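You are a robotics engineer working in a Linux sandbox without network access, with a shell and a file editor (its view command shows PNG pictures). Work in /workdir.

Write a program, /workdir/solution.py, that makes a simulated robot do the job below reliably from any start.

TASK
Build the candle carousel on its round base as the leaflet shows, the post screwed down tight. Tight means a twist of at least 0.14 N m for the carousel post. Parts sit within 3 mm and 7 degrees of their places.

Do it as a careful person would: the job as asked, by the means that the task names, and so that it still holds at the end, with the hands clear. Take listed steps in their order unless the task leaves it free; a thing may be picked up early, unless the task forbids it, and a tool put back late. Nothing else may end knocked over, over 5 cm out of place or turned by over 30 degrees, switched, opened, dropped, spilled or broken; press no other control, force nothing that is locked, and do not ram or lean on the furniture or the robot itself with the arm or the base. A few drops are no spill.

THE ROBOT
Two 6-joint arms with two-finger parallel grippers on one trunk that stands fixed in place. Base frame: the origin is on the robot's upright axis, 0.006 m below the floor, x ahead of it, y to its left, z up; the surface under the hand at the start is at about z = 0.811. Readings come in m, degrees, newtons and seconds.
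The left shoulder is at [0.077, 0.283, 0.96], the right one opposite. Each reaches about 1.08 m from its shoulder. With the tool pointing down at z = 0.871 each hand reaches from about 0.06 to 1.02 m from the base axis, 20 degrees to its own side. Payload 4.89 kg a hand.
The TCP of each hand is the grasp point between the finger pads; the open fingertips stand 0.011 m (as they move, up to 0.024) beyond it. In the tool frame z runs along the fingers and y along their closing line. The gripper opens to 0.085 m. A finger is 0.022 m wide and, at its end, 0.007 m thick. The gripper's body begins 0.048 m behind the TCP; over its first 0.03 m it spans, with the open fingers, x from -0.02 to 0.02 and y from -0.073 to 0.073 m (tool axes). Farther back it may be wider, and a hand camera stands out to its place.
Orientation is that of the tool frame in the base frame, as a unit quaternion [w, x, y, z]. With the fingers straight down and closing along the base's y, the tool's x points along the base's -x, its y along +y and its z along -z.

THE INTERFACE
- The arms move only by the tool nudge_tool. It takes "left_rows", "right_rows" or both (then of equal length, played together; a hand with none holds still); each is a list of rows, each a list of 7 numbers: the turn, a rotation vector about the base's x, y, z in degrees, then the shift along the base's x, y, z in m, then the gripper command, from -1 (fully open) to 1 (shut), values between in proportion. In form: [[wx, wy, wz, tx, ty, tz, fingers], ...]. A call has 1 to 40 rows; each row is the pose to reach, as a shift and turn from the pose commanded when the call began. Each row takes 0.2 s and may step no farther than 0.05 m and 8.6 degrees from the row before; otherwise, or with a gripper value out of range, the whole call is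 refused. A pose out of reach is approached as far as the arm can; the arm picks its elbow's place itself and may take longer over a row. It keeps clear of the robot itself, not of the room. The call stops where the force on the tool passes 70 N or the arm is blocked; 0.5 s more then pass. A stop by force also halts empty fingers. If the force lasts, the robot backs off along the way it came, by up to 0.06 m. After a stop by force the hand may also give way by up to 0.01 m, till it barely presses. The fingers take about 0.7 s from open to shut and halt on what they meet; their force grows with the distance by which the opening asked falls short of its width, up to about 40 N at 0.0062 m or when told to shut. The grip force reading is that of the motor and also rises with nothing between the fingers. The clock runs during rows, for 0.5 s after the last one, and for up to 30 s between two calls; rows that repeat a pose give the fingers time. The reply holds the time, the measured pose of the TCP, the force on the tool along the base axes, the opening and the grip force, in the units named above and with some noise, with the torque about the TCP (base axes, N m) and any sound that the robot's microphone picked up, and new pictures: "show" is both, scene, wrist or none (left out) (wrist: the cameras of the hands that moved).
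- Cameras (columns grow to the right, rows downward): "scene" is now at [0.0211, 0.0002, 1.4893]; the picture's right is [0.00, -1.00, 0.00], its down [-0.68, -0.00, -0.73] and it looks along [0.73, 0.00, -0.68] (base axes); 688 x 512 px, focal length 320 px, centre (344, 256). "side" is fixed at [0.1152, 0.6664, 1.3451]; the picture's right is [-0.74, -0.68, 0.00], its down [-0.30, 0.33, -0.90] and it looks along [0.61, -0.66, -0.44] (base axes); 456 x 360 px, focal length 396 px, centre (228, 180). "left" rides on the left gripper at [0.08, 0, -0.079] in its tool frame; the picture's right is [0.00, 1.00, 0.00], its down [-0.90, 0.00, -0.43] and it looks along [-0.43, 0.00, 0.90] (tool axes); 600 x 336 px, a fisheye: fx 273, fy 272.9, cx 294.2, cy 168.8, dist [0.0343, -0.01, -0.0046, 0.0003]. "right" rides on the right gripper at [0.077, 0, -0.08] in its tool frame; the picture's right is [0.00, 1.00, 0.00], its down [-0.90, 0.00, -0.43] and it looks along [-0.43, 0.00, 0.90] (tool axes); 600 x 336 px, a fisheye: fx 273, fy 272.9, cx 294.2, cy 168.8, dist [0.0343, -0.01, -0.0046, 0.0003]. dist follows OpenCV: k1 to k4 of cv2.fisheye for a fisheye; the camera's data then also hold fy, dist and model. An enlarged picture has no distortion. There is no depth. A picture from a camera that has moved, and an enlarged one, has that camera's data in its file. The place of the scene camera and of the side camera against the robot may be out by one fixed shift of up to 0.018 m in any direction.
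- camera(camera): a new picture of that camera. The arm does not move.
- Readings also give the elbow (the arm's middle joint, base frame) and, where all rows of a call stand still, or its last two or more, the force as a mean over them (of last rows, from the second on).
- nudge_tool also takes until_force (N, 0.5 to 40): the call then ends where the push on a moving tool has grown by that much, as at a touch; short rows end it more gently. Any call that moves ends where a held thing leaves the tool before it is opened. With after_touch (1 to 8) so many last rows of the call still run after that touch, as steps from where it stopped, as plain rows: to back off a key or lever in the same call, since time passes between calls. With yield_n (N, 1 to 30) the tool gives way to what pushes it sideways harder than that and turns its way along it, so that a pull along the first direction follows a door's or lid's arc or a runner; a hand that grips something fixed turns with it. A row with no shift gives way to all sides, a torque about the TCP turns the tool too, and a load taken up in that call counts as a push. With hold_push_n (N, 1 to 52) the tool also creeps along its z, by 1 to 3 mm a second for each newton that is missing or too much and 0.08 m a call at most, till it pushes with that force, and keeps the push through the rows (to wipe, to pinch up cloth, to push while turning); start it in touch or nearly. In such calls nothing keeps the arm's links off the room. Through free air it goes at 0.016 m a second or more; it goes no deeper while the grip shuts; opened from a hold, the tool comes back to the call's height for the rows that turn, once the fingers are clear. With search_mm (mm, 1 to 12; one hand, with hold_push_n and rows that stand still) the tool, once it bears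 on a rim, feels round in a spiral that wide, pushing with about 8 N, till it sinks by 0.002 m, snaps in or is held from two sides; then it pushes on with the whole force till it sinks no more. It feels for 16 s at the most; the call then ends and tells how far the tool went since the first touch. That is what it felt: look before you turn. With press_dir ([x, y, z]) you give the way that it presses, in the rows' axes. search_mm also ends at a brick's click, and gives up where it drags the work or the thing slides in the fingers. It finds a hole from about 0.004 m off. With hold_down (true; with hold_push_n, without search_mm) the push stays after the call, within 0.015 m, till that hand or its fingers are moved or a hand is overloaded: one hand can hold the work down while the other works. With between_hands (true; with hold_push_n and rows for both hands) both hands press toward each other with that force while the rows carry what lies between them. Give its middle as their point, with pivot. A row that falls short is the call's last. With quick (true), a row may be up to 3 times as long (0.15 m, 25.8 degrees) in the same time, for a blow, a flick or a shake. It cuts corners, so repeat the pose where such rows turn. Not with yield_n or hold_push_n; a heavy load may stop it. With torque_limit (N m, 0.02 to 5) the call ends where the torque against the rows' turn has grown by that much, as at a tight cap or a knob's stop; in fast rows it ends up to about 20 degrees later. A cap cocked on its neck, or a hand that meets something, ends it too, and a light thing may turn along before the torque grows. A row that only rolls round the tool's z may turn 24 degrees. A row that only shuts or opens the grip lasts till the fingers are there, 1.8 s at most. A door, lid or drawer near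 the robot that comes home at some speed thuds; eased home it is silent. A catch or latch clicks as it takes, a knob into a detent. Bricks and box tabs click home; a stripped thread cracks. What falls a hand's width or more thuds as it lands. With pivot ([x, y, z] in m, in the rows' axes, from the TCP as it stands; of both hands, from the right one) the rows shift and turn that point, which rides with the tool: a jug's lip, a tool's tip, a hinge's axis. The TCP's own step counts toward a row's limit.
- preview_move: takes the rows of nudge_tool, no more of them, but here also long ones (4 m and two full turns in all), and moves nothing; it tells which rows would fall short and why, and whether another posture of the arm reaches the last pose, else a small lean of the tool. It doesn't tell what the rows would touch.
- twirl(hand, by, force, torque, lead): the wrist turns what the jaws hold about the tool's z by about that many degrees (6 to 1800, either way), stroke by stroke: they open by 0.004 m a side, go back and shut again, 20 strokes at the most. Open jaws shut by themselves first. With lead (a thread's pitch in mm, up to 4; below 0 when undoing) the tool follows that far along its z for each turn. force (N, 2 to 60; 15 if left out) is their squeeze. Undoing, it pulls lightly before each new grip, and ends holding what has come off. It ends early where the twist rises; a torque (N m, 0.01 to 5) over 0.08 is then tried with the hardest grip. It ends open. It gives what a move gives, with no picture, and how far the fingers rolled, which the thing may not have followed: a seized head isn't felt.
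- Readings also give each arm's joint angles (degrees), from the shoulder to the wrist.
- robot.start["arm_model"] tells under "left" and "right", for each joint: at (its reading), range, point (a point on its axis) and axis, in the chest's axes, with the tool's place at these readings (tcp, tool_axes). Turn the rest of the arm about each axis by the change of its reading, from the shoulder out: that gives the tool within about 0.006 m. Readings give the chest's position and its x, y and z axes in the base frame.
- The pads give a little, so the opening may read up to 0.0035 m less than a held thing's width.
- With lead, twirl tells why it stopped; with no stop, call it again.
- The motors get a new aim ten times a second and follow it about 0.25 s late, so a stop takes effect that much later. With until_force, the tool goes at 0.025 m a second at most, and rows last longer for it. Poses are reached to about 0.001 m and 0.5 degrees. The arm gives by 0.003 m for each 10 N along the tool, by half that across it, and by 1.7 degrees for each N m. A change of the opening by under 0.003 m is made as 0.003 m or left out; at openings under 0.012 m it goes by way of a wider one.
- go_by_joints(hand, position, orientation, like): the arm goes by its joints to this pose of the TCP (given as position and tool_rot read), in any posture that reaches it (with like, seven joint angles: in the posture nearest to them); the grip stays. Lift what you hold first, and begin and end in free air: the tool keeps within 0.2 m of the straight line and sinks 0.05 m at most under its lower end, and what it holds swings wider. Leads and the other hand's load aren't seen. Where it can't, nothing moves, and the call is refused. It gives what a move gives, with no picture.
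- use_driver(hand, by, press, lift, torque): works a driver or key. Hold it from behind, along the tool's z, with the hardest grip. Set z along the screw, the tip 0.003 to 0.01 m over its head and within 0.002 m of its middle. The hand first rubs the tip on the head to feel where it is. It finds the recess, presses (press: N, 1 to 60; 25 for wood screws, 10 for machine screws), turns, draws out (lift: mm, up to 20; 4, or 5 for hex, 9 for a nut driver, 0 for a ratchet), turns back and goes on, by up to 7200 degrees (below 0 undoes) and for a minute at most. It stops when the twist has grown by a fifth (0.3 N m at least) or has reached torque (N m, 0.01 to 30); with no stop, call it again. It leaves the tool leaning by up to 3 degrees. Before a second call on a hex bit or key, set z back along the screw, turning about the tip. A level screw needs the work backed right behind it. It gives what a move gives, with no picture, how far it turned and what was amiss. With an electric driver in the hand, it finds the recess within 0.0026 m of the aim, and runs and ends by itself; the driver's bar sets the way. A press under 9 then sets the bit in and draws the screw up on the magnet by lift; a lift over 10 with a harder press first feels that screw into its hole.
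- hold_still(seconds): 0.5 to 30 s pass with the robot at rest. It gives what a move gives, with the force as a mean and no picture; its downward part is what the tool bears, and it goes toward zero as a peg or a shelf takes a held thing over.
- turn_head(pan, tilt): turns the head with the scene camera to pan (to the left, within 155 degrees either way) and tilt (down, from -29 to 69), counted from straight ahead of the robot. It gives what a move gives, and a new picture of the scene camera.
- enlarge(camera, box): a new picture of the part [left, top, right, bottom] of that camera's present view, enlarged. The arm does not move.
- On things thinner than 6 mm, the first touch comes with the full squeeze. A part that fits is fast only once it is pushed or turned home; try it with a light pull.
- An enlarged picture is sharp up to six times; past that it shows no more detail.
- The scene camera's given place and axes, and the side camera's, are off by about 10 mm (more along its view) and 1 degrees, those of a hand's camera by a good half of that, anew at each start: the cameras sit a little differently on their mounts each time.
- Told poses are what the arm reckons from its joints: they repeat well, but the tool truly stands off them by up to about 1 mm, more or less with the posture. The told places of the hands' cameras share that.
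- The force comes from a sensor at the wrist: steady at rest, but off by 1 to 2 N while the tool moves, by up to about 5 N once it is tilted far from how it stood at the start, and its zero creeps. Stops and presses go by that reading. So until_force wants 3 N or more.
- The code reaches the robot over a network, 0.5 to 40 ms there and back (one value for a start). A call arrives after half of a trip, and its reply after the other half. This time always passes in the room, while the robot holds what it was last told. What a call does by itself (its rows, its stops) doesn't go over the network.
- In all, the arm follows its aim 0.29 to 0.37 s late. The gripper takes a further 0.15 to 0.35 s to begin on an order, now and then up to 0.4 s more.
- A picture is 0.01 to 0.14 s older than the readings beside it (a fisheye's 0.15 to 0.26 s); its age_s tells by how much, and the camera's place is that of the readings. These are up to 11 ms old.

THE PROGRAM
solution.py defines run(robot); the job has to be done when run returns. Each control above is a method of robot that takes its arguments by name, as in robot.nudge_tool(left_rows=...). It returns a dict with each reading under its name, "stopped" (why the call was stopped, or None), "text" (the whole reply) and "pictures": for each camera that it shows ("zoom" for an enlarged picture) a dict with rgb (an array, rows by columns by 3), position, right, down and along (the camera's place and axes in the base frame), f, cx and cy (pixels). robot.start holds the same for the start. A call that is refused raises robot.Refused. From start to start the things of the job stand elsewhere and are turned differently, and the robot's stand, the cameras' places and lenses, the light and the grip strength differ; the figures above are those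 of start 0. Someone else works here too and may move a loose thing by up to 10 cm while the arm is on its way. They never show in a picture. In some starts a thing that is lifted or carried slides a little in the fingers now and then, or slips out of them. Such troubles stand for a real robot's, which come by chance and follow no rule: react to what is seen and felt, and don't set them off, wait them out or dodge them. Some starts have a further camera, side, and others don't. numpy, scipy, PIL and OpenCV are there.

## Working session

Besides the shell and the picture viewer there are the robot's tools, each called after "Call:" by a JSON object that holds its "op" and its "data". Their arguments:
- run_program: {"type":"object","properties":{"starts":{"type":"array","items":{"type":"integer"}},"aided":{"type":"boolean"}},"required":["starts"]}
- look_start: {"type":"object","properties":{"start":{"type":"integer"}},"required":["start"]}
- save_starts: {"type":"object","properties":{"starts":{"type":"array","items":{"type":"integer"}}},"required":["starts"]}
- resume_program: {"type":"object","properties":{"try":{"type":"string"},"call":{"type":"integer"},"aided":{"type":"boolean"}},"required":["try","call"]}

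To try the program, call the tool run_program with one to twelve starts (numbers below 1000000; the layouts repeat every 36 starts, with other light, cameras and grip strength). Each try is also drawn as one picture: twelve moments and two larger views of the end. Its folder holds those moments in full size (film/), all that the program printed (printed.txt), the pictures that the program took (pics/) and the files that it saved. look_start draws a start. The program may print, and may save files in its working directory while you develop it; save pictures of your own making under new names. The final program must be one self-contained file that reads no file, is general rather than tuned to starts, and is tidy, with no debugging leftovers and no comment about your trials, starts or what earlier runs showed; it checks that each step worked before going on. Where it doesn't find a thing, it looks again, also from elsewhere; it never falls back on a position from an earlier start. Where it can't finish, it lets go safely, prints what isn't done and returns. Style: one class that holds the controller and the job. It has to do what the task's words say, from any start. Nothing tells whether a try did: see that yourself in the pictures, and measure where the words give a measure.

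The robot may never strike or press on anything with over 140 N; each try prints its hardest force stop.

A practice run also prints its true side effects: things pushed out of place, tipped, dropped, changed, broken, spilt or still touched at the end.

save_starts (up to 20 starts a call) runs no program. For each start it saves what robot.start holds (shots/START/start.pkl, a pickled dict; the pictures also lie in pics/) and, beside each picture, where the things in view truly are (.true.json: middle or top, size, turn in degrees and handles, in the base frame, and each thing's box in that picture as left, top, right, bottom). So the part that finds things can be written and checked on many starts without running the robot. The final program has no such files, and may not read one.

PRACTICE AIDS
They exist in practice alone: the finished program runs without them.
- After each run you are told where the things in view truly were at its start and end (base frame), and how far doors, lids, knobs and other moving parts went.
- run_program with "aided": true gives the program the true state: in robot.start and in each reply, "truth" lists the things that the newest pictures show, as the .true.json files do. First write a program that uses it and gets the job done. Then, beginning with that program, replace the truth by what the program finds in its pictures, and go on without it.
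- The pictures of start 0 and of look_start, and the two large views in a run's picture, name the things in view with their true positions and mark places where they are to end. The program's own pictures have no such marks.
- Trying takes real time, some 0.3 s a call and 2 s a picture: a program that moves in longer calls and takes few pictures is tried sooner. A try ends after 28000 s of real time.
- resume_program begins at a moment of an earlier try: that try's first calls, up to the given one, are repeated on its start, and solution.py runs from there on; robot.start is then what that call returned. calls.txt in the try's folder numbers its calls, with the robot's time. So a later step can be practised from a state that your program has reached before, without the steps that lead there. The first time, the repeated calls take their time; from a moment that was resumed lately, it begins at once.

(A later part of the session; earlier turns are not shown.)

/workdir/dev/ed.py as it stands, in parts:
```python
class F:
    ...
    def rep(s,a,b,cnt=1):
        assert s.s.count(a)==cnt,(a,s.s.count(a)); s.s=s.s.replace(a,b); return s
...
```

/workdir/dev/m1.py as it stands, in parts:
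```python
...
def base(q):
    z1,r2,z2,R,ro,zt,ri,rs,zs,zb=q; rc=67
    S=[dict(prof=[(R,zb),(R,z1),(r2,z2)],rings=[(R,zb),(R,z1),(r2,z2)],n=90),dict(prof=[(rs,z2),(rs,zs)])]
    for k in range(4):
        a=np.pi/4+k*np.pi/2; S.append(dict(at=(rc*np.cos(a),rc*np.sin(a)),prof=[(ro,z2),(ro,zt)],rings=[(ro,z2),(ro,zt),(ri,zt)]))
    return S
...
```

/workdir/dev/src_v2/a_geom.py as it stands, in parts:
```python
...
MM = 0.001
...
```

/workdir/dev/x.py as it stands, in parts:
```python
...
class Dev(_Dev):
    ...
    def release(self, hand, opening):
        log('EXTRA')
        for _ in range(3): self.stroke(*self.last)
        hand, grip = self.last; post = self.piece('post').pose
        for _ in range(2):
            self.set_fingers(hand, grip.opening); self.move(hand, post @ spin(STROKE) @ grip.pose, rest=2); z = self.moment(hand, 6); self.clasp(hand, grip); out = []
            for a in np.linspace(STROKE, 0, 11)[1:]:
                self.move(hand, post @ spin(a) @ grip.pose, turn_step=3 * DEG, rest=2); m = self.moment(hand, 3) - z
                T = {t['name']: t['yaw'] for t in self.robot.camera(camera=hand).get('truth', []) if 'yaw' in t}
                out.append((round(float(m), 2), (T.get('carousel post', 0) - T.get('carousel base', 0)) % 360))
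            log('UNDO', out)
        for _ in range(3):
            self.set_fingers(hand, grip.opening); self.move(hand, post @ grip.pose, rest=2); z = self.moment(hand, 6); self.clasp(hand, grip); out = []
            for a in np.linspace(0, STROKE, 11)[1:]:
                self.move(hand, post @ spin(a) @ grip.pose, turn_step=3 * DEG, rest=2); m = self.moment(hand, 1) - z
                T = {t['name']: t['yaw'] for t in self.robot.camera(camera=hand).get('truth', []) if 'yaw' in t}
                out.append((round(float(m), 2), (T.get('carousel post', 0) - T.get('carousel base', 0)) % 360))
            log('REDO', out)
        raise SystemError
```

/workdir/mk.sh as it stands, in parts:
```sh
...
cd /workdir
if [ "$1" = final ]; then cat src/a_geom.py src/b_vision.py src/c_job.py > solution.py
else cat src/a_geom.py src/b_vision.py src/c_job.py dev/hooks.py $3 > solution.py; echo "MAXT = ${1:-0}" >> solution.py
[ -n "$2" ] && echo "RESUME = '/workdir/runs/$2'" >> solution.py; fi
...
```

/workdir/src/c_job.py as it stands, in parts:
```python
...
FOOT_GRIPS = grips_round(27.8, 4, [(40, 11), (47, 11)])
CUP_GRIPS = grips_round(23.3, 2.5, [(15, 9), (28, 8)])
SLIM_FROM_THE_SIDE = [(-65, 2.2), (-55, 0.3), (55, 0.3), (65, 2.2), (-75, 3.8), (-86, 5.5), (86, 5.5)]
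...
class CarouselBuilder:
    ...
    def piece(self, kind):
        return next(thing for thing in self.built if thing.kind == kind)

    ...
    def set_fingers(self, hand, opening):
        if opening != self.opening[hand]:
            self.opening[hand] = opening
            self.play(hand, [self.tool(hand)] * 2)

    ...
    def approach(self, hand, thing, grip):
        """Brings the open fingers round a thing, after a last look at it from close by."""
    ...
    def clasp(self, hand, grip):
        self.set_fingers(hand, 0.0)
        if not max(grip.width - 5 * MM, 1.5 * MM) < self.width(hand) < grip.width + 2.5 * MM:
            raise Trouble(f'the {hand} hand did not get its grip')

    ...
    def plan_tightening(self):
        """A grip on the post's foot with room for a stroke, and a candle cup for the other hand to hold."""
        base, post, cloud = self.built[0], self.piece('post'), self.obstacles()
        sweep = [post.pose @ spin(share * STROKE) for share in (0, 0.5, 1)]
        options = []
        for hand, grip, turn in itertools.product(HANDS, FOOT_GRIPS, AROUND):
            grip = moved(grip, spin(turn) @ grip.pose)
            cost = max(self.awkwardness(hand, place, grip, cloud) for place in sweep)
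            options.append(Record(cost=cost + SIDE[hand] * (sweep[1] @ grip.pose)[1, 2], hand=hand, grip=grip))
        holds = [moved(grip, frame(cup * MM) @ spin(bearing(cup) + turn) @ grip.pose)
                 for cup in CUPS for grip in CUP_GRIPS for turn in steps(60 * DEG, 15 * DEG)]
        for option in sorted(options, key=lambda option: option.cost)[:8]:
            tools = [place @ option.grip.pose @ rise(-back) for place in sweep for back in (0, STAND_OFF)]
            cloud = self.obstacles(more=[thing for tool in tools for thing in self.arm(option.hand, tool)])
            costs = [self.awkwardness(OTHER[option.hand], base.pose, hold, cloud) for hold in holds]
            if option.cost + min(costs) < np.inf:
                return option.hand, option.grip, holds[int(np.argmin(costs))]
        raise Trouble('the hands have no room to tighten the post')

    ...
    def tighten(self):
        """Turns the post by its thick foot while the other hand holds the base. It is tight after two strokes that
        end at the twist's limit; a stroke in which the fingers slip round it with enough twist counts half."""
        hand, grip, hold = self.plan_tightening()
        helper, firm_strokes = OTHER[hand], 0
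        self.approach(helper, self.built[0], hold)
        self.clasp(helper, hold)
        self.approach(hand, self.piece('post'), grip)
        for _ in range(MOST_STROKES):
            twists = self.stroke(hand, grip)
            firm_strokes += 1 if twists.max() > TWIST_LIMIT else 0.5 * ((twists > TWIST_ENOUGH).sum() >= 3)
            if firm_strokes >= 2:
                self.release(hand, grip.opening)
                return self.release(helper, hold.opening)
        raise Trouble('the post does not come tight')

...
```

View /workdir/dev/a.png

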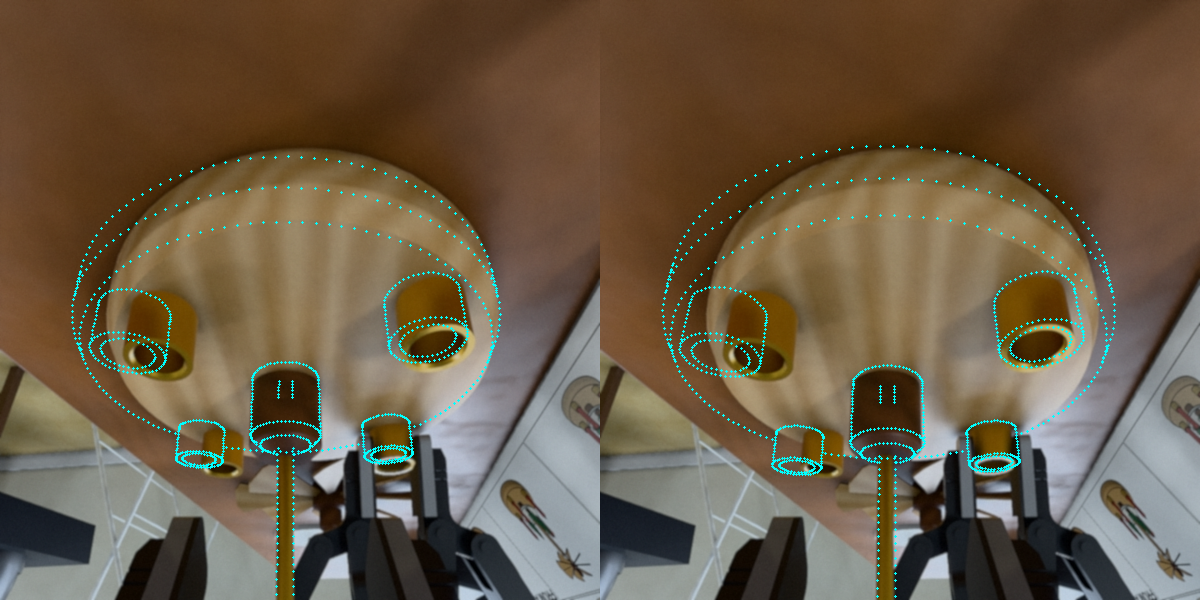

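```bash
cd /workdir && for r in $(grep -l "passed its limit" runs/*/log.txt); do echo == $r; grep -B2 -A2 "passed its limit" $r | cut -c1-230; done; grep -n -A22 "def press_down" dev/src_v2/c_job.py; grep -n -A22 "def plan_tightening" dev/src_v2/c_job.py;  grep -n -A20 "def tighten" dev/src_v2/c_job.py; grep -n "HOLD\|PRESS" dev/src_v2/c_job.py
```

```text
== runs/019_start50/log.txt
 230.3 c108      fit o060 base [601.1   6.  803.5] t[ 0.1 -0. ] y4 share 0.49 col 0.52
 230.3 c110      fit o061 base [601.3   5.6 802.8] t[0.1 0.7] y4 share 0.49 col 0.52
 232.5 c111    ! nudge_tool stopped in row 1 (right hand): the force on the tool passed its limit at 70 N (the readings are from after the stop); the commanded pose is now the measured one []
 245.9 c118   clasp left w 27.5 of 27.8 28.3 [1.3, 2.0, -1.0]
 264.6 c130   TWIST [0.07 0.01 0.12 0.03 0.02 0.08 0.1  0.14 0.17 0.26] (324.0, -85.0) [-3.1, -2.3, 6.5]
== runs/024_start20/log.txt
 223.2 c117    route left [612. 256. 934.] lean 15@95 cam@95 legs 2 room 28 cpu 0.1
 226.1 c119      fit o067 base [564.2 193.7 803.9] t[-0. -0.] y35 share 0.83 col 0.95
 243.9 c131    ! nudge_tool stopped in row 2 (left hand): the force on the tool passed its limit at 70 N (the readings are from after the stop); the commanded pose is now the measured one []
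 243.9 c131    route right [511. 168. 918.] lean 40@-154 cam@-154 legs 1 room 38 cpu 0.1
 248.6 c133      fit o068 base [564.9 194.7 802.9] t[0.1 0.2] y35 share 0.57 col 0.75
== runs/024_start22/log.txt
 407.5 c188   TWIST [-0.03  0.04  0.1   0.13  0.16  0.1   0.02  0.03  0.18  0.19] (107.0, -104.0) [-4.8, -4.0, 14.7]
 415.8 c193   clasp left w 28.1 of 27.8 23.8 [4.2, 0.5, 0.9]
 423.5 c198    ! nudge_tool stopped in row 3 (right hand): the force on the tool passed its limit at 70 N (the readings are from after the stop); the commanded pose is now the measured one []
 434.1 c205   TWIST [ 0.05  0.11  0.17  0.16 -0.22  0.26  0.2   0.13  0.11  0.09] (101.0, -106.0) [-1.1, 0.7, 4.1]
 439.1 c207 STEP 4 fit platform 1 of 1
784:    def press_down(self, hand):
785-        """Bears down on the base in small steps, until the hand feels enough force to keep it from turning."""
786-        idle = self.readings[f'{hand}_wrist_force'][2]
787-        for _ in range(12):
788-            self.play(hand, [rise(-1.2 * MM) @ self.tool(hand)] * 3)
789-            if self.readings[f'{hand}_wrist_force'][2] - idle > HOLDING_FORCE:
790-                return
791-        raise Trouble('the base is not under the fingers')
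792-
793-    def stroke(self, hand, grip):
794-        """Winds back, grips the foot and turns it in small steps. Gives the twist after each step."""
795-        post = self.piece('post').pose
796-        tools = [post @ spin(turn) @ grip.pose for turn in np.linspace(STROKE, 0, 11)]
797-        self.move(hand, tools[-1], rest=2)
798-        idle_at_end = self.moment(hand, 2)
799-        self.play(hand, tools[::-1] + tools[:1] * 2)
800-        idle = np.linspace(self.moment(hand, 2), idle_at_end, len(tools))
801-        self.clasp(hand, grip)
802-        twists = []
803-        for tool, zero in zip(tools[1:], idle[1:]):
804-            self.move(hand, tool, turn_step=3 * DEG, rest=2)
805-            twists.append(self.moment(hand) - zero)
806-            if twists[-1] > TWIST_LIMIT:
765:    def plan_tightening(self):
766-        """A grip on the post's foot with room for a stroke, and a place for the other hand to hold the base down."""
767-        base, post, cloud = self.built[0], self.piece('post'), self.obstacles()
768-        sweep = [post.pose @ spin(share * STROKE) for share in (0, 0.5, 1)]
769-        options = []
770-        for hand, grip, turn in itertools.product(HANDS, FOOT_GRIPS, AROUND):
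771-            grip = moved(grip, spin(turn) @ grip.pose)
772-            cost = max(self.awkwardness(hand, place, grip, cloud) for place in sweep)
773-            options.append(Record(cost=cost + SIDE[hand] * (sweep[1] @ grip.pose)[1, 2], hand=hand, grip=grip))
774-        holds = [moved(grip, frame(spot * MM) @ spin(turn) @ grip.pose)
775-                 for spot in circle(62, CUPS[0, 2], 4) for grip in PRESSING_GRIPS for turn in AROUND[::2]]
776-        for option in sorted(options, key=lambda option: option.cost)[:8]:
777-            tools = [place @ option.grip.pose @ rise(-back) for place in sweep for back in (0, STAND_OFF)]
778-            cloud = self.obstacles(more=[thing for tool in tools for thing in self.arm(option.hand, tool)])
779-            costs = [self.awkwardness(OTHER[option.hand], base.pose, hold, cloud) for hold in holds]
780-            if option.cost + min(costs) < np.inf:
781-                return option.hand, option.grip, holds[int(np.argmin(costs))]
782-        raise Trouble('the hands have no room to tighten the post')
783-
784-    def press_down(self, hand):
785-        """Bears down on the base in small steps, until the hand feels enough force to keep it from turning."""
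786-        idle = self.readings[f'{hand}_wrist_force'][2]
787-        for _ in range(12):
811:    def tighten(self):
812-        """Turns the post by its thick foot, with the base held down, until two strokes have met enough twist."""
813-        hand, grip, hold = self.plan_tightening()
814-        helper, firm_strokes = OTHER[hand], 0
815-        self.approach(helper, self.built[0], hold)
816-        self.press_down(helper)
817-        self.approach(hand, self.piece('post'), grip)
818-        for _ in range(MOST_STROKES):
819-            twists = self.stroke(hand, grip)
820-            firm_strokes += bool(twists.max() > TWIST_LIMIT or (twists > TWIST_ENOUGH).sum() >= 3)
821-            if firm_strokes == 2:
822-                self.release(hand, grip.opening)
823-                return self.release(helper, 0.0)
824-        raise Trouble('the post does not come tight')
825-
826-    def inspect(self):
827-        """Looks the carousel over with the hands clear of it. Pieces that no camera shows are taken off the list."""
828-        unseen = self.built[2:]
829-        for camera in ('scene', *HANDS):
830-            self.park()
831-            if unseen and camera in HANDS:
23:PRESSING_GRIPS = grips_round(0, 3, [(15, 0), (28, 0)], spare=0)
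49:THREAD_PITCH_MM, THREAD_TURNS, HOLDING_FORCE = 1.0, 3, 11
775:                 for spot in circle(62, CUPS[0, 2], 4) for grip in PRESSING_GRIPS for turn in AROUND[::2]]
789:            if self.readings[f'{hand}_wrist_force'][2] - idle > HOLDING_FORCE:
```

```bash
cd /workdir && cat dev/ed.py && python - <<'E'
exec(open('dev/ed.py').read())
with F('src/c_job.py') as f:
    f.rep("""        self.clasp(helper, hold)
        self.approach(hand, self.piece('post'), grip)""","""        self.set_fingers(helper, hold.width + 2.5 * MM)
        self.approach(hand, self.piece('post'), grip)""")
with F('dev/hooks.py') as f:
    f.rep("""T = {t['name']: t['yaw'] for t in self.robot.camera(camera=hand).get('truth', []) if 'yaw' in t}
            y = (T.get('carousel post', 0) - T.get('carousel base', 0)) % 360, T.get('carousel base')""","""R = self.robot.camera(camera=hand).get('truth', []); T = {t['name']: t['yaw'] for t in R if 'yaw' in t}
            y = (T.get('carousel post', 0) - T.get('carousel base', 0)) % 360, T.get('carousel base'), [t['centre'] for t in R if t['name'] == 'carousel base']""")
E
./mk.sh 2 024_start22/snap132.pkl dev/x.py
```

```text
class F:
    def __init__(s,p): s.p='/workdir/'+p; s.s=open(s.p).read()
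    def rep(s,a,b,cnt=1):
        assert s.s.count(a)==cnt,(a,s.s.count(a)); s.s=s.s.replace(a,b); return s
    def btw(s,a,b,new):
        i=s.s.index(a); j=s.s.index(b,i); s.s=s.s[:i]+new+s.s[j:]; return s
    def __enter__(s): return s
    def __exit__(s,t,*a):
        if t is None: open(s.p,'w').write(s.s)
```

Call:
{"op": "resume_program", "data": {"try": "024_start22", "call": 132, "aided": true}}

```text
start 22: the program ran to its end; ended at 742 s after 325 calls; force stops 0; side effects: cc base is still touched; cc post is still touched; picture: runs/027_start22/film.png
truly, at the start (base frame, m): carousel base middle [0.646, -0.068, 0.82], turned -100.0 degrees; carousel platform middle [0.569, -0.43, 0.811], turned 24.0 degrees; toy fir tree middle [0.743, 0.193, 0.832], turned 91.0 degrees; toy fir tree middle [0.858, 0.126, 0.83], turned -92.0 degrees; toy fir tree middle [0.753, 0.051, 0.83], turned -90.0 degrees; carousel sleeve middle [0.901, 0.05, 0.855], turned -98.0 degrees; carousel fan wheel middle [0.622, -0.261, 0.82], turned -104.0 degrees; short red candle middle [0.929, 0.248, 0.844], turned -98.0 degrees; short red candle middle [0.922, 0.198, 0.844], turned -98.0 degrees; short red candle middle [0.915, 0.149, 0.844], turned -98.0 degrees; short red candle middle [0.908, 0.099, 0.844], turned -98.0 degrees; carousel post middle [0.875, 0.284, 0.892], turned -86.0 degrees; candle carousel leaflet middle [0.837, -0.26, 0.932], turned -96.0 degrees; handset middle [0.701, -0.564, 0.865], turned -97.0 degrees; slow waltzes record middle [0.715, 0.347, 0.801], turned -7.0 degrees; harbor songs record middle [0.695, 0.154, 0.801], turned 25.0 degrees
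truly, at the end (base frame, m): carousel base middle [0.65, -0.071, 0.824], turned -107.0 degrees; carousel platform middle [0.569, -0.43, 0.811], turned 24.0 degrees; toy fir tree middle [0.743, 0.193, 0.832], turned 91.0 degrees; toy fir tree middle [0.858, 0.126, 0.83], turned -92.0 degrees; toy fir tree middle [0.753, 0.051, 0.83], turned -90.0 degrees; carousel sleeve middle [0.901, 0.05, 0.855], turned -98.0 degrees; carousel fan wheel middle [0.622, -0.261, 0.82], turned -104.0 degrees; short red candle middle [0.929, 0.248, 0.844], turned -98.0 degrees; short red candle middle [0.922, 0.198, 0.844], turned -98.0 degrees; short red candle middle [0.915, 0.149, 0.844], turned -98.0 degrees; short red candle middle [0.908, 0.099, 0.844], turned -98.0 degrees; carousel post middle [0.653, -0.073, 0.92], turned 163.0 degrees; candle carousel leaflet middle [0.837, -0.26, 0.932], turned -96.0 degrees; sideboard top right drawer middle [0.662, -0.145, 0.648], slid to 0.0 (shut 0.0, open 0.29); harbor songs record middle [0.695, 0.154, 0.801], turned 25.0 degrees; candle block middle [0.915, 0.149, 0.812], turned -98.0 degrees
truly, parts that move: sideboard top right drawer slides from 0 (shut) to 290 (open) mm: 0 at the start, 0 to 0 on the way, 0 at the end; record player volume knob turns from 0 (shut) to 200 (open) degrees: 0 at the start, 0 to 0 on the way, 0 at the end
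ABORT
2 built; troubles 0
```

```bash
cd /workdir && cut -c1-230 runs/027_start22/log.txt
```

```text
 318.4 c132 STEP 3 tighten the post
 318.4 c132    route left [ 400.  450. 1200.] lean 0@-90 cam@180 legs 1 room 38 cpu 0.1
 327.2 c135    route right [ 676. -147.  930.] lean 15@-103 cam@-103 legs 1 room 38 cpu 0.0
 329.4 c137      fit o001 base [646.1 -66.5 798.2] t[0.  0.1] y77 share 0.80 col 0.92
 338.7 c142    route left [664.  -9. 913.] lean 40@73 cam@73 legs 1 room 38 cpu 0.1
 343.5 c144      fit o002 base [645.5 -66.3 799.7] t[ 0.1 -0. ] y77 share 0.68 col 0.51
 358.0 c152   clasp left w 28.1 of 27.8 23.4 [1.0, 0.0, 1.4]
 376.8 c164   TWIST [0.04 0.04 0.04 0.02 0.02 0.04 0.06 0.04 0.08 0.04] (137.0, -103.0, [[0.646, -0.066, 0.82]]) [0.1, -1.0, 0.3]
 384.9 c169   clasp left w 27.7 of 27.8 23.8 [-0.1, -0.5, 1.0]
 405.2 c181   TWIST [0.04 0.08 0.15 0.14 0.27 0.21 0.16 0.09 0.05 0.15] (106.0, -106.0, [[0.646, -0.067, 0.82]]) [-2.5, -0.8, 0.4]
 413.3 c186   clasp left w 28.1 of 27.8 23.5 [-0.1, -0.9, 0.7]
 431.7 c198   TWIST [0.07 0.09 0.24 0.26 0.24 0.24 0.27 0.15 0.1  0.12] (100.0, -105.0, [[0.646, -0.067, 0.82]]) [-2.0, -0.7, 0.8]
 439.9 c203   clasp left w 28.1 of 27.8 24.3 [-1.5, -2.2, 1.4]
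 458.3 c215   TWIST [0.04 0.09 0.07 0.2  0.18 0.21 0.19 0.13 0.13 0.06] (101.0, -105.0, [[0.645, -0.068, 0.82]]) [-2.2, -0.1, 0.5]
 466.4 c220   clasp left w 28.1 of 27.8 23.9 [-2.1, -2.4, 1.7]
 485.4 c232   TWIST [0.13 0.07 0.04 0.28 0.19 0.28 0.25 0.15 0.12 0.08] (101.0, -106.0, [[0.646, -0.067, 0.82]]) [-1.7, 0.4, 0.7]
 485.4 c232 EXTRA
 493.6 c237   clasp left w 28.1 of 27.8 24.0 [-0.9, -1.7, 0.7]
 512.8 c249   TWIST [0.11 0.1  0.13 0.28 0.22 0.23 0.24 0.2  0.17 0.11] (100.0, -105.0, [[0.646, -0.067, 0.82]]) [-2.1, -0.4, 0.8]
 521.0 c254   clasp left w 28.1 of 27.8 23.6 [-1.9, -1.9, 0.9]
 539.4 c266   TWIST [0.13 0.09 0.1  0.29 0.3  0.27 0.26 0.17 0.16 0.14] (101.0, -106.0, [[0.646, -0.067, 0.82]]) [-1.4, -1.3, 0.5]
 547.7 c271   clasp left w 28.1 of 27.8 24.1 [-0.3, -0.2, 0.8]
 558.3 c278   TWIST [0.1  0.16 0.17 0.3  0.37] (101.0, -106.0, [[0.646, -0.067, 0.82]]) [-2.0, -0.4, 0.4]
 567.4 c285   clasp left w 28.1 of 27.8 24.3 [1.0, 1.0, 1.6]
 605.0 c315 UNDO [(0.13, 101.0), (0.04, 101.0), (0.16, 101.0), (0.22, 100.0), (0.19, 101.0), (0.3, 101.0), (0.19, 101.0), (0.2, 101.0), (0.05, 101.0), (0.16, 101.0)]
 616.8 c323   clasp left w 28.1 of 27.8 24.1 [-2.0, -2.3, 1.2]
 654.6 c353 UNDO [(0.14, 101.0), (0.12, 101.0), (0.15, 101.0), (0.21, 101.0), (0.28, 101.0), (0.19, 101.0), (0.24, 100.0), (0.37, 100.0), (0.24, 101.0), (0.28, 101.0)]
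 666.1 c361   clasp left w 27.7 of 27.8 24.0 [2.5, -0.2, 0.1]
 683.3 c371 REDO [(-0.24, 101.0), (-0.31, 102.0), (-0.4, 107.0), (-0.33, 113.0), (-0.25, 121.0), (-0.16, 130.0), (-0.1, 136.0), (-0.08, 143.0), (-0.06, 150.0), (-0.07, 156.0)]
 695.1 c379   clasp left w 27.7 of 27.8 24.0 [3.8, -0.6, 0.4]
 712.3 c389 REDO [(-0.02, 159.0), (-0.07, 165.0), (-0.08, 171.0), (-0.1, 177.0), (-0.11, 183.0), (-0.11, 189.0), (-0.15, 195.0), (-0.12, 201.0), (-0.12, 207.0), (-0.06, 213.0)]
 724.8 c397   clasp left w 28.1 of 27.8 24.1 [0.8, 2.7, 5.6]
 741.9 c407 REDO [(-0.08, 214.0), (-0.18, 218.0), (-0.19, 225.0), (-0.15, 231.0), (-0.15, 238.0), (-0.13, 245.0), (-0.11, 251.0), (-0.07, 258.0), (-0.04, 264.0), (-0.02, 270.0)]
 741.9 c407 END real 398 cpu 3 ['base', 'post']
```

```bash
cd /workdir && python - <<'E'
exec(open('dev/ed.py').read())
with F('src/c_job.py') as f:
    f.rep("CUP_GRIPS","CUP_FORKS",2)
    f.rep('''"""A grip on the post's foot with room for a stroke, and a candle cup for the other hand to hold."""''','''"""A grip on the post's foot with room for a stroke, and a candle cup for the other hand to straddle."""''')
    f.rep('''        """Turns the post by its thick foot while the other hand holds the base. It is tight after two strokes that
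        end at the twist's limit; a stroke in which the fingers slip round it with enough twist counts half."""''','''        """Turns the post by its thick foot, while the other hand's fingers stand loosely round a thin candle cup and
        keep the base from turning. It is tight after two strokes that end at the twist's limit; a stroke in which
        the fingers slip round the foot with enough twist counts half."""''')
E
cp -r src dev/src_v3
for s in 15 18 20 22; do echo == $s; grep -n "DROP\|TROUBLE\|STOCK\|PLAN" runs/024_start$s/log.txt | tail -32 | head -14 | cut -c1-200; done
```

```text
== 15
239: 615.5 c342 PLAN tree left cost 1.97 take [733. 222. 828.] lean 40@59 cam@-121 cpu 1.5
264: 659.2 c370 PLAN sleeve left cost 1.19 take [814.  73. 902.] lean 40@125 cam@125 cpu 0.5
284: 715.9 c404 PLAN candle left cost 0.98 take [836. 265. 876.] lean 15@143 cam@143 cpu 1.3
310: 774.6 c443 PLAN candle left cost 0.85 take [829. 217. 875.] lean 28@154 cam@154 cpu 0.8
316: 799.3 c453 DROP candle from [798.7 178.2 849.3] t[ 2.5 -4.5] y-17 -> [([0.654, -0.085, 0.859], 0), ([0.763, 0.189, 0.805], 90), ([0.829, 0.165, 0.841], 0), ([0.824, 0.116, 0.841], 0)]
318: 804.0 c454 TROUBLE Trouble: the candle slipped out of the fingers.
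319: 808.0 c457 STOCK ['candle']
333: 814.5 c470 STOCK done cpu 1.4 {} [('leaflet', '[ 704.1 -184.9  796.8] t[0. 0.] y-7', 0.82), ('record player', '[597.5 510.6 796.8] t[0. 0.] y-6', 0.58), ('phone', '[ 677.8 -621.8  796.8] t[0. 0.]
335: 814.5 c470 PLAN candle left cost 1.34 take [825. 166. 876.] lean 15@152 cam@152 cpu 3.0
356: 869.7 c503 PLAN candle left cost 0.78 take [821. 115. 875.] lean 15@169 cam@169 cpu 1.4
378: 928.6 c537 TROUBLE Trouble: there is no candle that a hand can take.
379: 928.6 c538 STOCK ['candle']
386: 942.3 c546 STOCK done cpu 0.9 {} [('leaflet', '[ 704.1 -184.9  796.8] t[0. 0.] y-7', 0.82), ('record player', '[597.5 510.6 796.8] t[0. 0.] y-6', 0.58), ('phone', '[ 677.8 -621.8  796.8] t[0. 0.]
388: 942.3 c546 PLAN candle right cost 4.47 take [624. -92. 901.] lean 55@-156 cam@-156 cpu 1.3
== 18
6:   7.4 c6 STOCK ()
19:   7.4 c20 STOCK done cpu 9.2 {} [('leaflet', '[ 663.5 -137.2  831.6] t[0. 0.] y-2', 0.87), ('record player', '[484.4 601.9 831.6] t[0. 0.] y-2', 0.7), ('phone', '[ 680.  -518.2  831.6] t[0. 0.] y-
52:  64.5 c43 STOCK ['post']
65:  64.5 c57 STOCK done cpu 8.9 {} [('leaflet', '[ 671.6 -135.5  806.2] t[0. 0.] y-3', 0.88), ('record player', '[502.  611.8 806.2] t[0. 0.] y-3', 0.72), ('phone', '[ 684.  -516.   806.2] t[0. 0.] y
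67:  64.5 c57 PLAN post left cost 0.74 take [775. 439. 983.] lean 20@-170 cam@-170 cpu 0.3
72:  96.6 c67 DROP post from [675.2 365.5 856.9] t[1.  0.4] y-8 -> [([0.705, 0.437, 0.9], 0)]
74:  99.3 c68 TROUBLE Trouble: the post slipped out of the fingers.
75: 103.3 c71 STOCK ['post']
80: 106.3 c77 STOCK done cpu 1.3 {} [('leaflet', '[ 671.6 -135.5  806.2] t[0. 0.] y-3', 0.88), ('record player', '[502.  611.8 806.2] t[0. 0.] y-3', 0.72), ('phone', '[ 684.  -516.   806.2] t[0. 0.] y
82: 106.3 c77 PLAN post left cost 0.77 take [702. 435. 984.] lean 20@-165 cam@-165 cpu 0.3
125: 340.7 c184 PLAN platform right cost 1.89 take [ 561. -281.  839.] lean 38@171 cam@171 cpu 0.5
132: 366.0 c195 DROP platform from [ 500.2   32.7 1034.1] t[0.5 0.4] y160 -> [([0.486, 0.016, 0.842], 34)]
134: 368.4 c196 TROUBLE Trouble: the platform slipped out of the fingers.
135: 372.3 c199 STOCK ['platform']
== 20
151: 421.1 c226 STOCK ['tree']
162: 426.4 c238 STOCK done cpu 2.0 {} [('leaflet', '[770.5  45.9 803.7] t[0. 0.] y14', 0.86), ('record player', '[406.  681.3 803.7] t[0. 0.] y12', 0.64), ('phone', '[ 856.  -364.   803.7] t[0. 0.] y5
164: 426.4 c238 PLAN tree left cost -0.81 take [560. 520. 833.] lean 35@90 cam@90 cpu 0.7
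178: 454.9 c258 TROUBLE Trouble: the platform is not where it was.
181: 476.9 c263 STOCK ['tree']
190: 481.4 c273 STOCK done cpu 0.9 {} [('leaflet', '[770.5  45.9 803.7] t[0. 0.] y14', 0.86), ('record player', '[406.  681.3 803.7] t[0. 0.] y12', 0.64), ('phone', '[ 856.  -364.   803.7] t[0. 0.] y5
192: 481.4 c273 PLAN tree left cost 1.42 take [559. 486. 830.] lean 55@38 cam@-142 cpu 2.4
217: 542.0 c308 PLAN tree left cost 1.51 take [730. 385. 836.] lean 30@180 cam@-180 cpu 1.6
223: 573.3 c321 DROP tree from [724.6 369.6 857.1] t[ 3.3 -3.4] y-11 -> [([0.772, 0.344, 0.817], 103), ([0.715, 0.479, 0.835], 0), ([0.569, 0.165, 0.895], 0)]
225: 579.8 c323 TROUBLE Trouble: the tree slipped out of the fingers.
226: 583.5 c326 STOCK ['tree']
235: 590.0 c337 STOCK done cpu 2.3 {} [('leaflet', '[770.5  45.9 803.7] t[0. 0.] y14', 0.86), ('record player', '[406.  681.3 803.7] t[0. 0.] y12', 0.64), ('phone', '[ 856.  -364.   803.7] t[0. 0.] y5
237: 590.0 c337 PLAN tree left cost 1.52 take [707. 475. 835.] lean 30@-160 cam@-159 cpu 1.1
262: 638.6 c370 TROUBLE Trouble: there is no tree that a hand can take.
== 22
5:   6.9 c6 STOCK ()
18:   6.9 c20 STOCK done cpu 9.0 {} [('leaflet', '[ 743.9 -247.6  806.6] t[0. 0.] y-5', 0.86), ('record player', '[620.7 485.9 806.6] t[0. 0.] y-5', 0.73), ('phone', '[ 712.  -648.   806.6] t[0. 0.] y
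51:  64.0 c43 STOCK ['post']
64:  64.0 c57 STOCK done cpu 8.2 {} [('leaflet', '[ 743.9 -251.   799.2] t[0. 0.] y-5', 0.89), ('record player', '[627.7 484.3 799.2] t[0. 0.] y-7', 0.72), ('phone', '[ 704.  -632.   799.2] t[0. 0.] y
66:  64.0 c57 PLAN post left cost 0.78 take [869. 283. 977.] lean 20@180 cam@180 cpu 0.2
72:  95.9 c67 DROP post from [790.  155.8 899.5] t[ 0.9 -0. ] y-12 -> [([0.742, 0.308, 0.81], 93)]
74:  98.5 c68 TROUBLE Trouble: the post slipped out of the fingers.
75: 102.6 c71 STOCK ['post']
97: 145.2 c90 STOCK done cpu 197.2 {} [('leaflet', '[ 743.9 -251.   799.2] t[0. 0.] y-5', 0.89), ('record player', '[627.7 484.3 799.2] t[0. 0.] y-7', 0.72), ('phone', '[ 704.  -632.   799.2] t[0. 0.]
99: 145.2 c90 PLAN post left cost -0.71 take [793. 266. 832.] lean 39@143 cam@143 cpu 0.4
147: 439.1 c207 PLAN platform right cost 1.91 take [ 567. -422.  831.] lean 45@109 cam@109 cpu 0.4
153: 468.1 c219 DROP platform from [ 573.2 -239.8  950.6] t[14.1 -5.1] y109 -> [([0.542, -0.282, 0.823], 16)]
155: 470.7 c220 TROUBLE Trouble: the platform slipped out of the fingers.
156: 474.8 c223 STOCK ['platform']
```

```bash
cd /workdir && sed -n '319,334p;378,420p' runs/024_start15/log.txt | cut -c1-150 | grep -v route; echo; sed -n '226,236p;262,300p' runs/024_start20/log.txt | cut -c1-150 | grep -v route
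```

```text
 808.0 c457 STOCK ['candle']
 814.5 c462      fit o158 base [614.5 -30.7 796.6] t[-0.1 -0. ] y81 share 0.87 col 0.69
 814.5 c463      fit o159 candle [575.5  24.  821.3] t[0.2 0.6] y81 share 0.12 col 0.09
 814.5 c464      fit o160 candle [560.  -70.3 819.9] t[-0.8 -0.4] y81 share 0.12 col 0.09
 814.5 c465      fit o161 candle [668.7   9.4 821. ] t[-0.   0.2] y81 share 0.14 col 0.08
 814.5 c466      fit o162 candle [824.  114.9 802.6] t[ 0.2 -0.1] y0 share 0.78 col 0.94 det 0.63
 814.5 c467      fit o163 candle [828.1 164.  803.6] t[0. 0.] y-0 share 0.80 col 0.93 det 0.61
 814.5 c468      fit o164 candle [811.5 112.5 802.6] t[-0.1  0.2] y0 share 0.47 col 0.92 det 0.34
 814.5 c468      fit o165 candle [817.7 113.7 807.4] t[0.2 0. ] y-0 share 0.75 col 0.81 det 0.34
 814.5 c469      fit o166 candle [822.5 162.7 803.8] t[-0.   0.1] y0 share 0.55 col 0.50 det 0.31
 814.5 c469      fit o167 candle [823.1 162.9 807.4] t[ 0.1 -0. ] y-0 share 0.79 col 0.50 det 0.31
 814.5 c470      fit o168 candle [643.2 -83.8 827.8] t[ 0.  -0.1] y0 share 0.49 col 0.89 det 0.24
 814.5 c470      fit o169 candle [641.  -83.6 832.3] t[ 0.3 -0.1] y0 share 0.76 col 0.91 det 0.24
 814.5 c470 STOCK done cpu 1.4 {} [('leaflet', '[ 704.1 -184.9  796.8] t[0. 0.] y-7', 0.82), ('record player', '[597.5 510.6 796.8] t[0. 0.] y-6', 0.5
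 814.5 c470 STEP 10 fit candle 2 of 4
 928.6 c537 TROUBLE Trouble: there is no candle that a hand can take.
 928.6 c538 STOCK ['candle']
 942.3 c544      fit o190 base [614.4 -30.7 796.7] t[-0.1 -0. ] y81 share 0.87 col 0.73
 942.3 c545      fit o191 candle [574.7  23.9 820.5] t[-0.2  0.4] y81 share 0.06 col 0.09
 942.3 c546      fit o192 candle [636.  -83.  826.7] t[-0.  -0.1] y-0 share 0.43 col 0.86 det 0.25
 942.3 c546      fit o193 candle [641.3 -83.7 832.1] t[ 0.3 -0.1] y0 share 0.75 col 0.90 det 0.25
 942.3 c546 STOCK done cpu 0.9 {} [('leaflet', '[ 704.1 -184.9  796.8] t[0. 0.] y-7', 0.82), ('record player', '[597.5 510.6 796.8] t[0. 0.] y-6', 0.5
 942.3 c546 STEP 12 fit candle 4 of 4
 942.3 c546 PLAN candle right cost 4.47 take [624. -92. 901.] lean 55@-156 cam@-156 cpu 1.3
 949.7 c549      fit o194 candle [649.6 -86.5 828.5] t[ 0.1 -0. ] y-0 share 0.26 col 0.83
 949.7 c549      fit o195 candle [646.6 -87.8 822.8] t[11.4  5. ] y-0 share 0.15 col 0.50
 949.7 c549      fit o196 candle [653.9 -89.4 820.8] t[-0.4  3.5] y0 share 0.26 col 0.50
 949.7 c549 TROUBLE Trouble: the candle is not where it was.
 949.7 c550 STOCK ['candle']
 955.5 c554      fit o197 base [614.3 -30.7 796.7] t[-0.1 -0. ] y81 share 0.87 col 0.70
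 955.5 c555      fit o198 candle [574.8  23.1 820.6] t[-0.2  0.6] y81 share 0.09 col 0.09
 955.5 c556      fit o199 candle [634.7 -82.9 827.7] t[-0.  0.] y-0 share 0.42 col 0.79 det 0.26
 955.5 c556      fit o200 candle [640.9 -83.6 832.3] t[ 0.3 -0.1] y0 share 0.75 col 0.89 det 0.26
 955.5 c556 STOCK done cpu 0.7 {} [('leaflet', '[ 704.1 -184.9  796.8] t[0. 0.] y-7', 0.82), ('record player', '[597.5 510.6 796.8] t[0. 0.] y-6', 0.5
 955.5 c556 STEP 12 fit candle 4 of 4
 955.5 c556 TROUBLE Trouble: there is no candle that a hand can take.
 955.5 c557 STOCK ['candle']
 955.5 c560      fit o201 base [614.4 -30.6 796.7] t[-0.1 -0. ] y81 share 0.88 col 0.71
 955.5 c561      fit o202 candle [575.1  23.4 820.8] t[-0.1 -0.1] y81 share 0.09 col 0.09
 955.5 c562      fit o203 candle [635.8 -83.  827.7] t[-0.  0.] y0 share 0.36 col 0.92 det 0.24
 955.5 c562      fit o204 candle [640.9 -83.5 832.4] t[ 0.3 -0.2] y0 share 0.75 col 0.92 det 0.24
 955.5 c562 STOCK done cpu 0.7 {} [('leaflet', '[ 704.1 -184.9  796.8] t[0. 0.] y-7', 0.82), ('record player', '[597.5 510.6 796.8] t[0. 0.] y-6', 0.5
 955.5 c562 STEP 12 fit candle 4 of 4
 955.5 c562 PLAN candle left cost 4.65 take [624. -94. 901.] lean 55@-149 cam@31 cpu 1.1
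 967.9 c566      fit o205 candle [647.9 -88.3 829.7] t[ 0.5 -0.2] y0 share 0.43 col 0.83
 967.9 c566      fit o206 candle [651.  -87.1 823. ] t[1.4 0.6] y-0 share 0.70 col 0.50
 976.1 c570   clasp left w 16.0 of 15.8 41.7 [0.4, 0.4, 2.2]
 984.5 c573 DROP candle from [556.4  -1.7 963.2] t[1.3 0.7] y-0 -> [([0.593, -0.148, 0.805], 90), ([0.763, 0.189, 0.805], 90), ([0.56, -0.07, 0.859], 
 996.3 c576 TROUBLE Trouble: the candle slipped out of the fingers.
1000.4 c579 STOCK ['candle']

 583.5 c326 STOCK ['tree']
 590.0 c331      fit o119 base [564.4 194.7 804.1] t[0. 0.] y32 share 0.82 col 0.87
 590.0 c332      fit o120 tree [589.2 213.8 864.6] t[ 0.2 -0.1] y38 share 0.02 col 0.10
 590.0 c333      fit o121 tree [534.8 206.3 863.6] t[ 0.2 -0.1] y38 share 0.07 col 0.11
 590.0 c334      fit o122 tree [714.4 477.6 803.8] t[-0.2 -0. ] y-0 share 0.85 col 0.95 det 0.57
 590.0 c335      fit o123 tree [713.3 476.9 804.7] t[-0.2  0. ] y0 share 0.77 col 0.50 det 0.35
 590.0 c336      fit o124 tree [744.2 346.7 830.6] t[60.3  5.4] y-162 share 0.40 col 0.71 det 0.26
 590.0 c337      fit o125 tree [752.6 363.8 817.4] t[ 51.1 -36.2] y152 share 0.69 col 0.54 det 0.23
 590.0 c337 STOCK done cpu 2.3 {} [('leaflet', '[770.5  45.9 803.7] t[0. 0.] y14', 0.86), ('record player', '[406.  681.3 803.7] t[0. 0.] y12', 0.64),
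 590.0 c337 STEP 6 fit tree 2 of 3
 638.6 c370 TROUBLE Trouble: there is no tree that a hand can take.
 638.6 c371 STOCK ['tree']
 646.1 c376      fit o139 base [564.9 194.9 803.4] t[-0. -0.] y32 share 0.83 col 0.87
 646.1 c377      fit o140 tree [588.1 213.9 862.7] t[ 0.1 -0.1] y39 share 0.02 col 0.10
 646.1 c378      fit o141 tree [746.7 345.3 829.3] t[59.3 10. ] y-162 share 0.34 col 0.80 det 0.26
 646.1 c379      fit o142 tree [748.1 352.  826.8] t[ 59.4 -18.8] y154 share 0.43 col 0.63 det 0.23
 646.1 c379 STOCK done cpu 1.9 {} [('leaflet', '[770.5  45.9 803.7] t[0. 0.] y14', 0.86), ('record player', '[406.  681.3 803.7] t[0. 0.] y12', 0.64),
 646.1 c379 STEP 7 fit tree 3 of 3
 646.1 c379 TROUBLE Trouble: there is no tree that a hand can take.
 646.1 c380 STOCK ['tree']
 646.1 c383      fit o143 base [564.8 194.9 803.6] t[-0.  0.] y32 share 0.83 col 0.88
 646.1 c384      fit o144 tree [588.  213.7 862.6] t[ 0.1 -0.1] y39 share 0.02 col 0.10
 646.1 c385      fit o145 tree [747.  348.7 828.9] t[59.2  3.1] y-163 share 0.42 col 0.70 det 0.24
 646.1 c386      fit o146 tree [744.4 350.3 830.1] t[ 58.9 -13.2] y155 share 0.45 col 0.62 det 0.24
 646.1 c386 STOCK done cpu 1.8 {} [('leaflet', '[770.5  45.9 803.7] t[0. 0.] y14', 0.86), ('record player', '[406.  681.3 803.7] t[0. 0.] y12', 0.64),
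 646.1 c386 STEP 7 fit tree 3 of 3
 646.1 c386 TROUBLE Trouble: there is no tree that a hand can take.
 646.1 c387 STOCK ['tree']
 646.1 c390      fit o147 base [564.8 194.9 803.6] t[-0.  0.] y32 share 0.83 col 0.87
 646.1 c391      fit o148 tree [588.  213.7 862.6] t[ 0.1 -0.1] y39 share 0.02 col 0.10
 646.1 c392      fit o149 tree [744.1 346.6 830.7] t[60.5  5.5] y-162 share 0.38 col 0.78 det 0.26
 646.1 c393      fit o150 tree [747.6 361.7 821.8] t[ 51.4 -35.9] y152 share 0.68 col 0.60 det 0.23
 646.1 c393 STOCK done cpu 1.7 {} [('leaflet', '[770.5  45.9 803.7] t[0. 0.] y14', 0.86), ('record player', '[406.  681.3 803.7] t[0. 0.] y12', 0.64),
 646.1 c393 STEP 7 fit tree 3 of 3
 646.1 c393 TROUBLE Trouble: there is no tree that a hand can take.
 646.1 c394 STOCK ['tree']
 646.1 c397      fit o151 base [564.8 194.9 803.5] t[-0.  0.] y32 share 0.83 col 0.88
 646.1 c398      fit o152 tree [588.  213.7 862.6] t[ 0.1 -0.1] y39 share 0.02 col 0.10
 646.1 c399      fit o153 tree [746.5 345.7 830.4] t[57.3  7.8] y-163 share 0.35 col 0.73 det 0.25
 646.1 c400      fit o154 tree [747.7 361.7 821.7] t[ 51.3 -35.9] y152 share 0.69 col 0.60 det 0.23
 646.1 c400 STOCK done cpu 1.6 {} [('leaflet', '[770.5  45.9 803.7] t[0. 0.] y14', 0.86), ('record player', '[406.  681.3 803.7] t[0. 0.] y12', 0.64),
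 646.1 c400 STEP 7 fit tree 3 of 3
 646.1 c400 TROUBLE Trouble: there is no tree that a hand can take.
 646.1 c401 STOCK ['tree']
 646.1 c404      fit o155 base [564.8 194.9 803.5] t[-0.  0.] y32 share 0.83 col 0.88
 646.1 c405      fit o156 tree [588.  213.7 862.6] t[ 0.1 -0.1] y39 share 0.02 col 0.10
 646.1 c406      fit o157 tree [748.  345.8 828. ] t[59.8 10. ] y-162 share 0.32 col 0.77 det 0.24
```

```bash
cd /workdir && sed -n '135,175p' runs/024_start18/log.txt | cut -c1-130 | grep -v route; echo; sed -n '156,190p' runs/024_start22/log.txt | cut -c1-130 | grep -v route; cat dev/sh.py
```

```text
 372.3 c199 STOCK ['platform']
 376.2 c203      fit o068 base [548.8  82.5 805.9] t[-0.1 -0. ] y65 share 0.73 col 0.79
 376.2 c204      fit o069 platform [548.8  83.2 860.1] t[-0.4 -0.1] y62 share 0.08 col 0.10
 376.2 c205      fit o070 platform [498.9  11.6 806.1] t[-0.5 -0.1] y9 share 0.17 col 0.69 det 0.19
 376.2 c205      fit o071 platform [502.3  12.9 801.1] t[-0.2  0.2] y20 share 0.13 col 0.81 det 0.19
 376.2 c206      fit o072 platform [1107.   397.4  806.3] t[ 0.  -0.2] y80 share 0.17 col 0.89 det 0.16
 376.2 c206      fit o073 platform [1103.5  396.2  808.3] t[ 0.2 -0.2] y79 share 0.18 col 0.89 det 0.16
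 376.2 c207      fit o074 platform [1104.9  103.1  807.2] t[-0.6 -0.9] y101 share 0.23 col 0.84 det 0.16
 376.2 c207      fit o075 platform [1106.9  103.   805.8] t[-0.7 -0.3] y92 share 0.16 col 0.86 det 0.16
 388.6 c211      fit o076 platform [549.2  81.4 860.1] t[-0.6  0.8] y65 share 0.05 col 0.06
 388.6 c212      fit o077 platform [481.5  11.5 807.2] t[ 0.1 -0.2] y3 share 0.12 col 0.93 det 0.27
 388.6 c212      fit o078 platform [484.9  14.6 817.3] t[-0.  -0.1] y7 share 0.15 col 0.92 det 0.27
 388.6 c213      fit o079 platform [1103.1  312.5  806. ] t[0.6 0.7] y72 share 0.13 col 0.95 det 0.16
 388.6 c213      fit o080 platform [1101.2  311.9  804.9] t[ 0.  -0.6] y59 share 0.13 col 0.96 det 0.16
 394.0 c216      fit o081 platform [548.5  82.3 859.9] t[-0.7 -0.4] y64 share 0.12 col 0.06
 394.0 c217      fit o082 platform [1109.6  412.9  806.3] t[-0.   0.3] y30 share 0.12 col 0.92 det 0.16
 394.0 c217      fit o083 platform [1120.   413.8  796.7] t[0.3 0.2] y26 share 0.11 col 0.93 det 0.16
 394.0 c218      fit o084 platform [1102.9  175.7  805.2] t[0.5 0.2] y32 share 0.16 col 0.95 det 0.16
 394.0 c218      fit o085 platform [1099.6  177.2  806.8] t[-0.6  0.1] y26 share 0.14 col 0.94 det 0.16
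 394.0 c219      fit o086 platform [1115.1  614.3  806. ] t[ 0.5 -0.4] y30 share 0.13 col 0.95 det 0.16
 394.0 c219      fit o087 platform [1117.1  615.2  804.3] t[ 0.3 -0.3] y26 share 0.10 col 0.95 det 0.16
 401.7 c223      fit o088 platform [548.6  82.8 860.2] t[ 0.1 -0.2] y67 share 0.04 col 0.06
 401.7 c224      fit o089 platform [488.3  27.7 806.2] t[ 0.1 -0.5] y102 share 0.18 col 0.93 det 0.37
 401.7 c224      fit o090 platform [486.8  28.8 801.6] t[-0.4 -0.9] y111 share 0.18 col 0.91 det 0.37
 401.7 c225      fit o091 platform [487.1  17.7 831.4] t[ 0.8 -0.2] y38 share 0.21 col 0.93 det 0.24
 401.7 c225      fit o092 platform [486.5  19.4 825.6] t[-0.3 -0. ] y33 share 0.16 col 0.93 det 0.24
 407.8 c228      fit o093 platform [548.   82.1 859.5] t[-0.8 -0.2] y69 share 0.14 col 0.05
 407.8 c228 STOCK done cpu 17.2 {'platform': 1} [('leaflet', '[ 671.6 -135.5  806.2] t[0. 0.] y-3', 0.88), ('record player', '[502
 407.8 c228 STEP 4 fit platform 1 of 1
 407.8 c228 TROUBLE Trouble: there is no platform that a hand can take.
 407.8 c229 STOCK ['platform']
 415.0 c234      fit o094 base [548.8  82.3 806. ] t[-0.1 -0. ] y65 share 0.73 col 0.79
 415.0 c235      fit o095 platform [548.8  83.2 860.1] t[-0.3  0.8] y66 share 0.08 col 0.10
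 415.0 c236      fit o096 platform [496.   13.1 806.1] t[0.  0.2] y20 share 0.14 col 0.83 det 0.19

 474.8 c223 STOCK ['platform']
 478.1 c227      fit o088 base [645.2 -68.  799.1] t[0.1 0.1] y74 share 0.89 col 0.84
 478.1 c228      fit o089 platform [645.  -67.7 853. ] t[0.8 0.7] y75 share 0.10 col 0.07
 478.1 c229      fit o090 platform [ 548.5 -284.2  798.8] t[-0.8 -0.3] y101 share 0.32 col 0.94 det 0.41
 478.1 c229      fit o091 platform [ 547.9 -284.3  799.4] t[-0.5  0. ] y98 share 0.28 col 0.94 det 0.41
 478.1 c230      fit o092 platform [1101.8 -679.3  799. ] t[0.4 0.6] y71 share 0.20 col 0.94 det 0.16
 478.1 c230      fit o093 platform [1108.3 -681.2  798.6] t[-1.1  0.4] y79 share 0.19 col 0.94 det 0.16
 478.1 c231      fit o094 platform [1061.6  451.3  799.3] t[ 0.1 -0.6] y49 share 0.19 col 0.93 det 0.15
 478.1 c231      fit o095 platform [1060.2  450.7  799.9] t[-0.6 -0.3] y46 share 0.20 col 0.92 det 0.15
 489.3 c235      fit o096 platform [644.5 -67.  852.7] t[ 0.3 -0. ] y71 share 0.06 col 0.12
 493.2 c238      fit o097 platform [643.8 -68.3 853. ] t[-0.3  0.2] y73 share 0.12 col 0.39
 499.7 c242      fit o098 platform [644.4 -69.2 852.8] t[0.5 0.2] y93 share 0.08 col 0.09
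 499.7 c243      fit o099 platform [ 540.7 -285.3  797.6] t[-0.2  0.9] y100 share 0.26 col 0.93 det 0.49
 499.7 c243      fit o100 platform [ 540.4 -286.   794.8] t[0.5 0.4] y98 share 0.23 col 0.93 det 0.49
 504.6 c246      fit o101 platform [644.2 -68.  852.9] t[ 0.1 -0.1] y74 share 0.07 col 0.07
 504.6 c247      fit o102 platform [ 541.9 -280.3  799.6] t[-0.3 -0.3] y102 share 0.23 col 0.87 det 0.55
 504.6 c247      fit o103 platform [ 542.5 -281.   801. ] t[-0.5 -0.9] y105 share 0.17 col 0.87 det 0.55
 504.6 c247 STOCK done cpu 13.3 {'platform': 1} [('leaflet', '[ 743.9 -251.   799.2] t[0. 0.] y-5', 0.89), ('record player', '[627
 504.6 c247 STEP 4 fit platform 1 of 1
 504.6 c247 TROUBLE Trouble: there is no platform that a hand can take.
 504.6 c248 STOCK ['platform']
 512.4 c253      fit o104 base [645.2 -68.  799.2] t[0.1 0.1] y74 share 0.89 col 0.85
 512.4 c254      fit o105 platform [645.1 -68.2 853.1] t[0.6 0.7] y74 share 0.11 col 0.07
 512.4 c255      fit o106 platform [ 548.4 -283.9  798.9] t[-0.6 -0.1] y101 share 0.31 col 0.94 det 0.41
 512.4 c255      fit o107 platform [ 547.7 -284.2  799.7] t[-0.5 -0.2] y98 share 0.26 col 0.94 det 0.41
 512.4 c256      fit o108 platform [1103.2 -680.   798. ] t[0.2 0.9] y69 share 0.20 col 0.94 det 0.16
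 512.4 c256      fit o109 platform [1105.8 -678.3  800.8] t[-0.7  0.8] y79 share 0.26 col 0.94 det 0.16
 512.4 c257      fit o110 platform [1061.5  451.2  799.4] t[ 0.2 -0.3] y48 share 0.19 col 0.93 det 0.16
import sys,glob,cv2,numpy as np
# sh.py RUN H n n n ... : overlays side by side in rows
d=sorted(glob.glob('/workdir/runs/'+sys.argv[1]))[-1]; H=int(sys.argv[2]); rows=[[]]; W=1400
for n in sys.argv[3:]:
    if ':' in n: r,n=n.split(':'); d=sorted(glob.glob('/workdir/runs/'+r))[-1]
    f=sorted(glob.glob(f'{d}/o{int(n):03d}_*' if n.isdigit() else f'{d}/{n}'))[-1]
    im=cv2.imread(f); k=min(H/im.shape[0],W/im.shape[1]); im=cv2.resize(im,(int(im.shape[1]*k),int(im.shape[0]*k)),interpolation=cv2.INTER_AREA); im=np.pad(im,((0,H-im.shape[0]),(0,0),(0,0)))
    cv2.putText(im,n[-14:],(4,16),0,0.5,(255,0,255),2)
    if sum(i.shape[1] for i in rows[-1])+im.shape[1]>W: rows.append([])
    rows[-1].append(im)
rows=[np.hstack(r) for r in rows]; W=max(r.shape[1] for r in rows)
cv2.imwrite('/workdir/dev/a.png',np.vstack([np.pad(r,((0,0),(0,W-r.shape[1]),(0,0))) for r in rows]))
```

```bash
cd /workdir && python dev/sh.py 024_start20 330 149 150 024_start18:91 024_start22:102 024_start15:193 024_start15:165
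```

```text
(no output)
```

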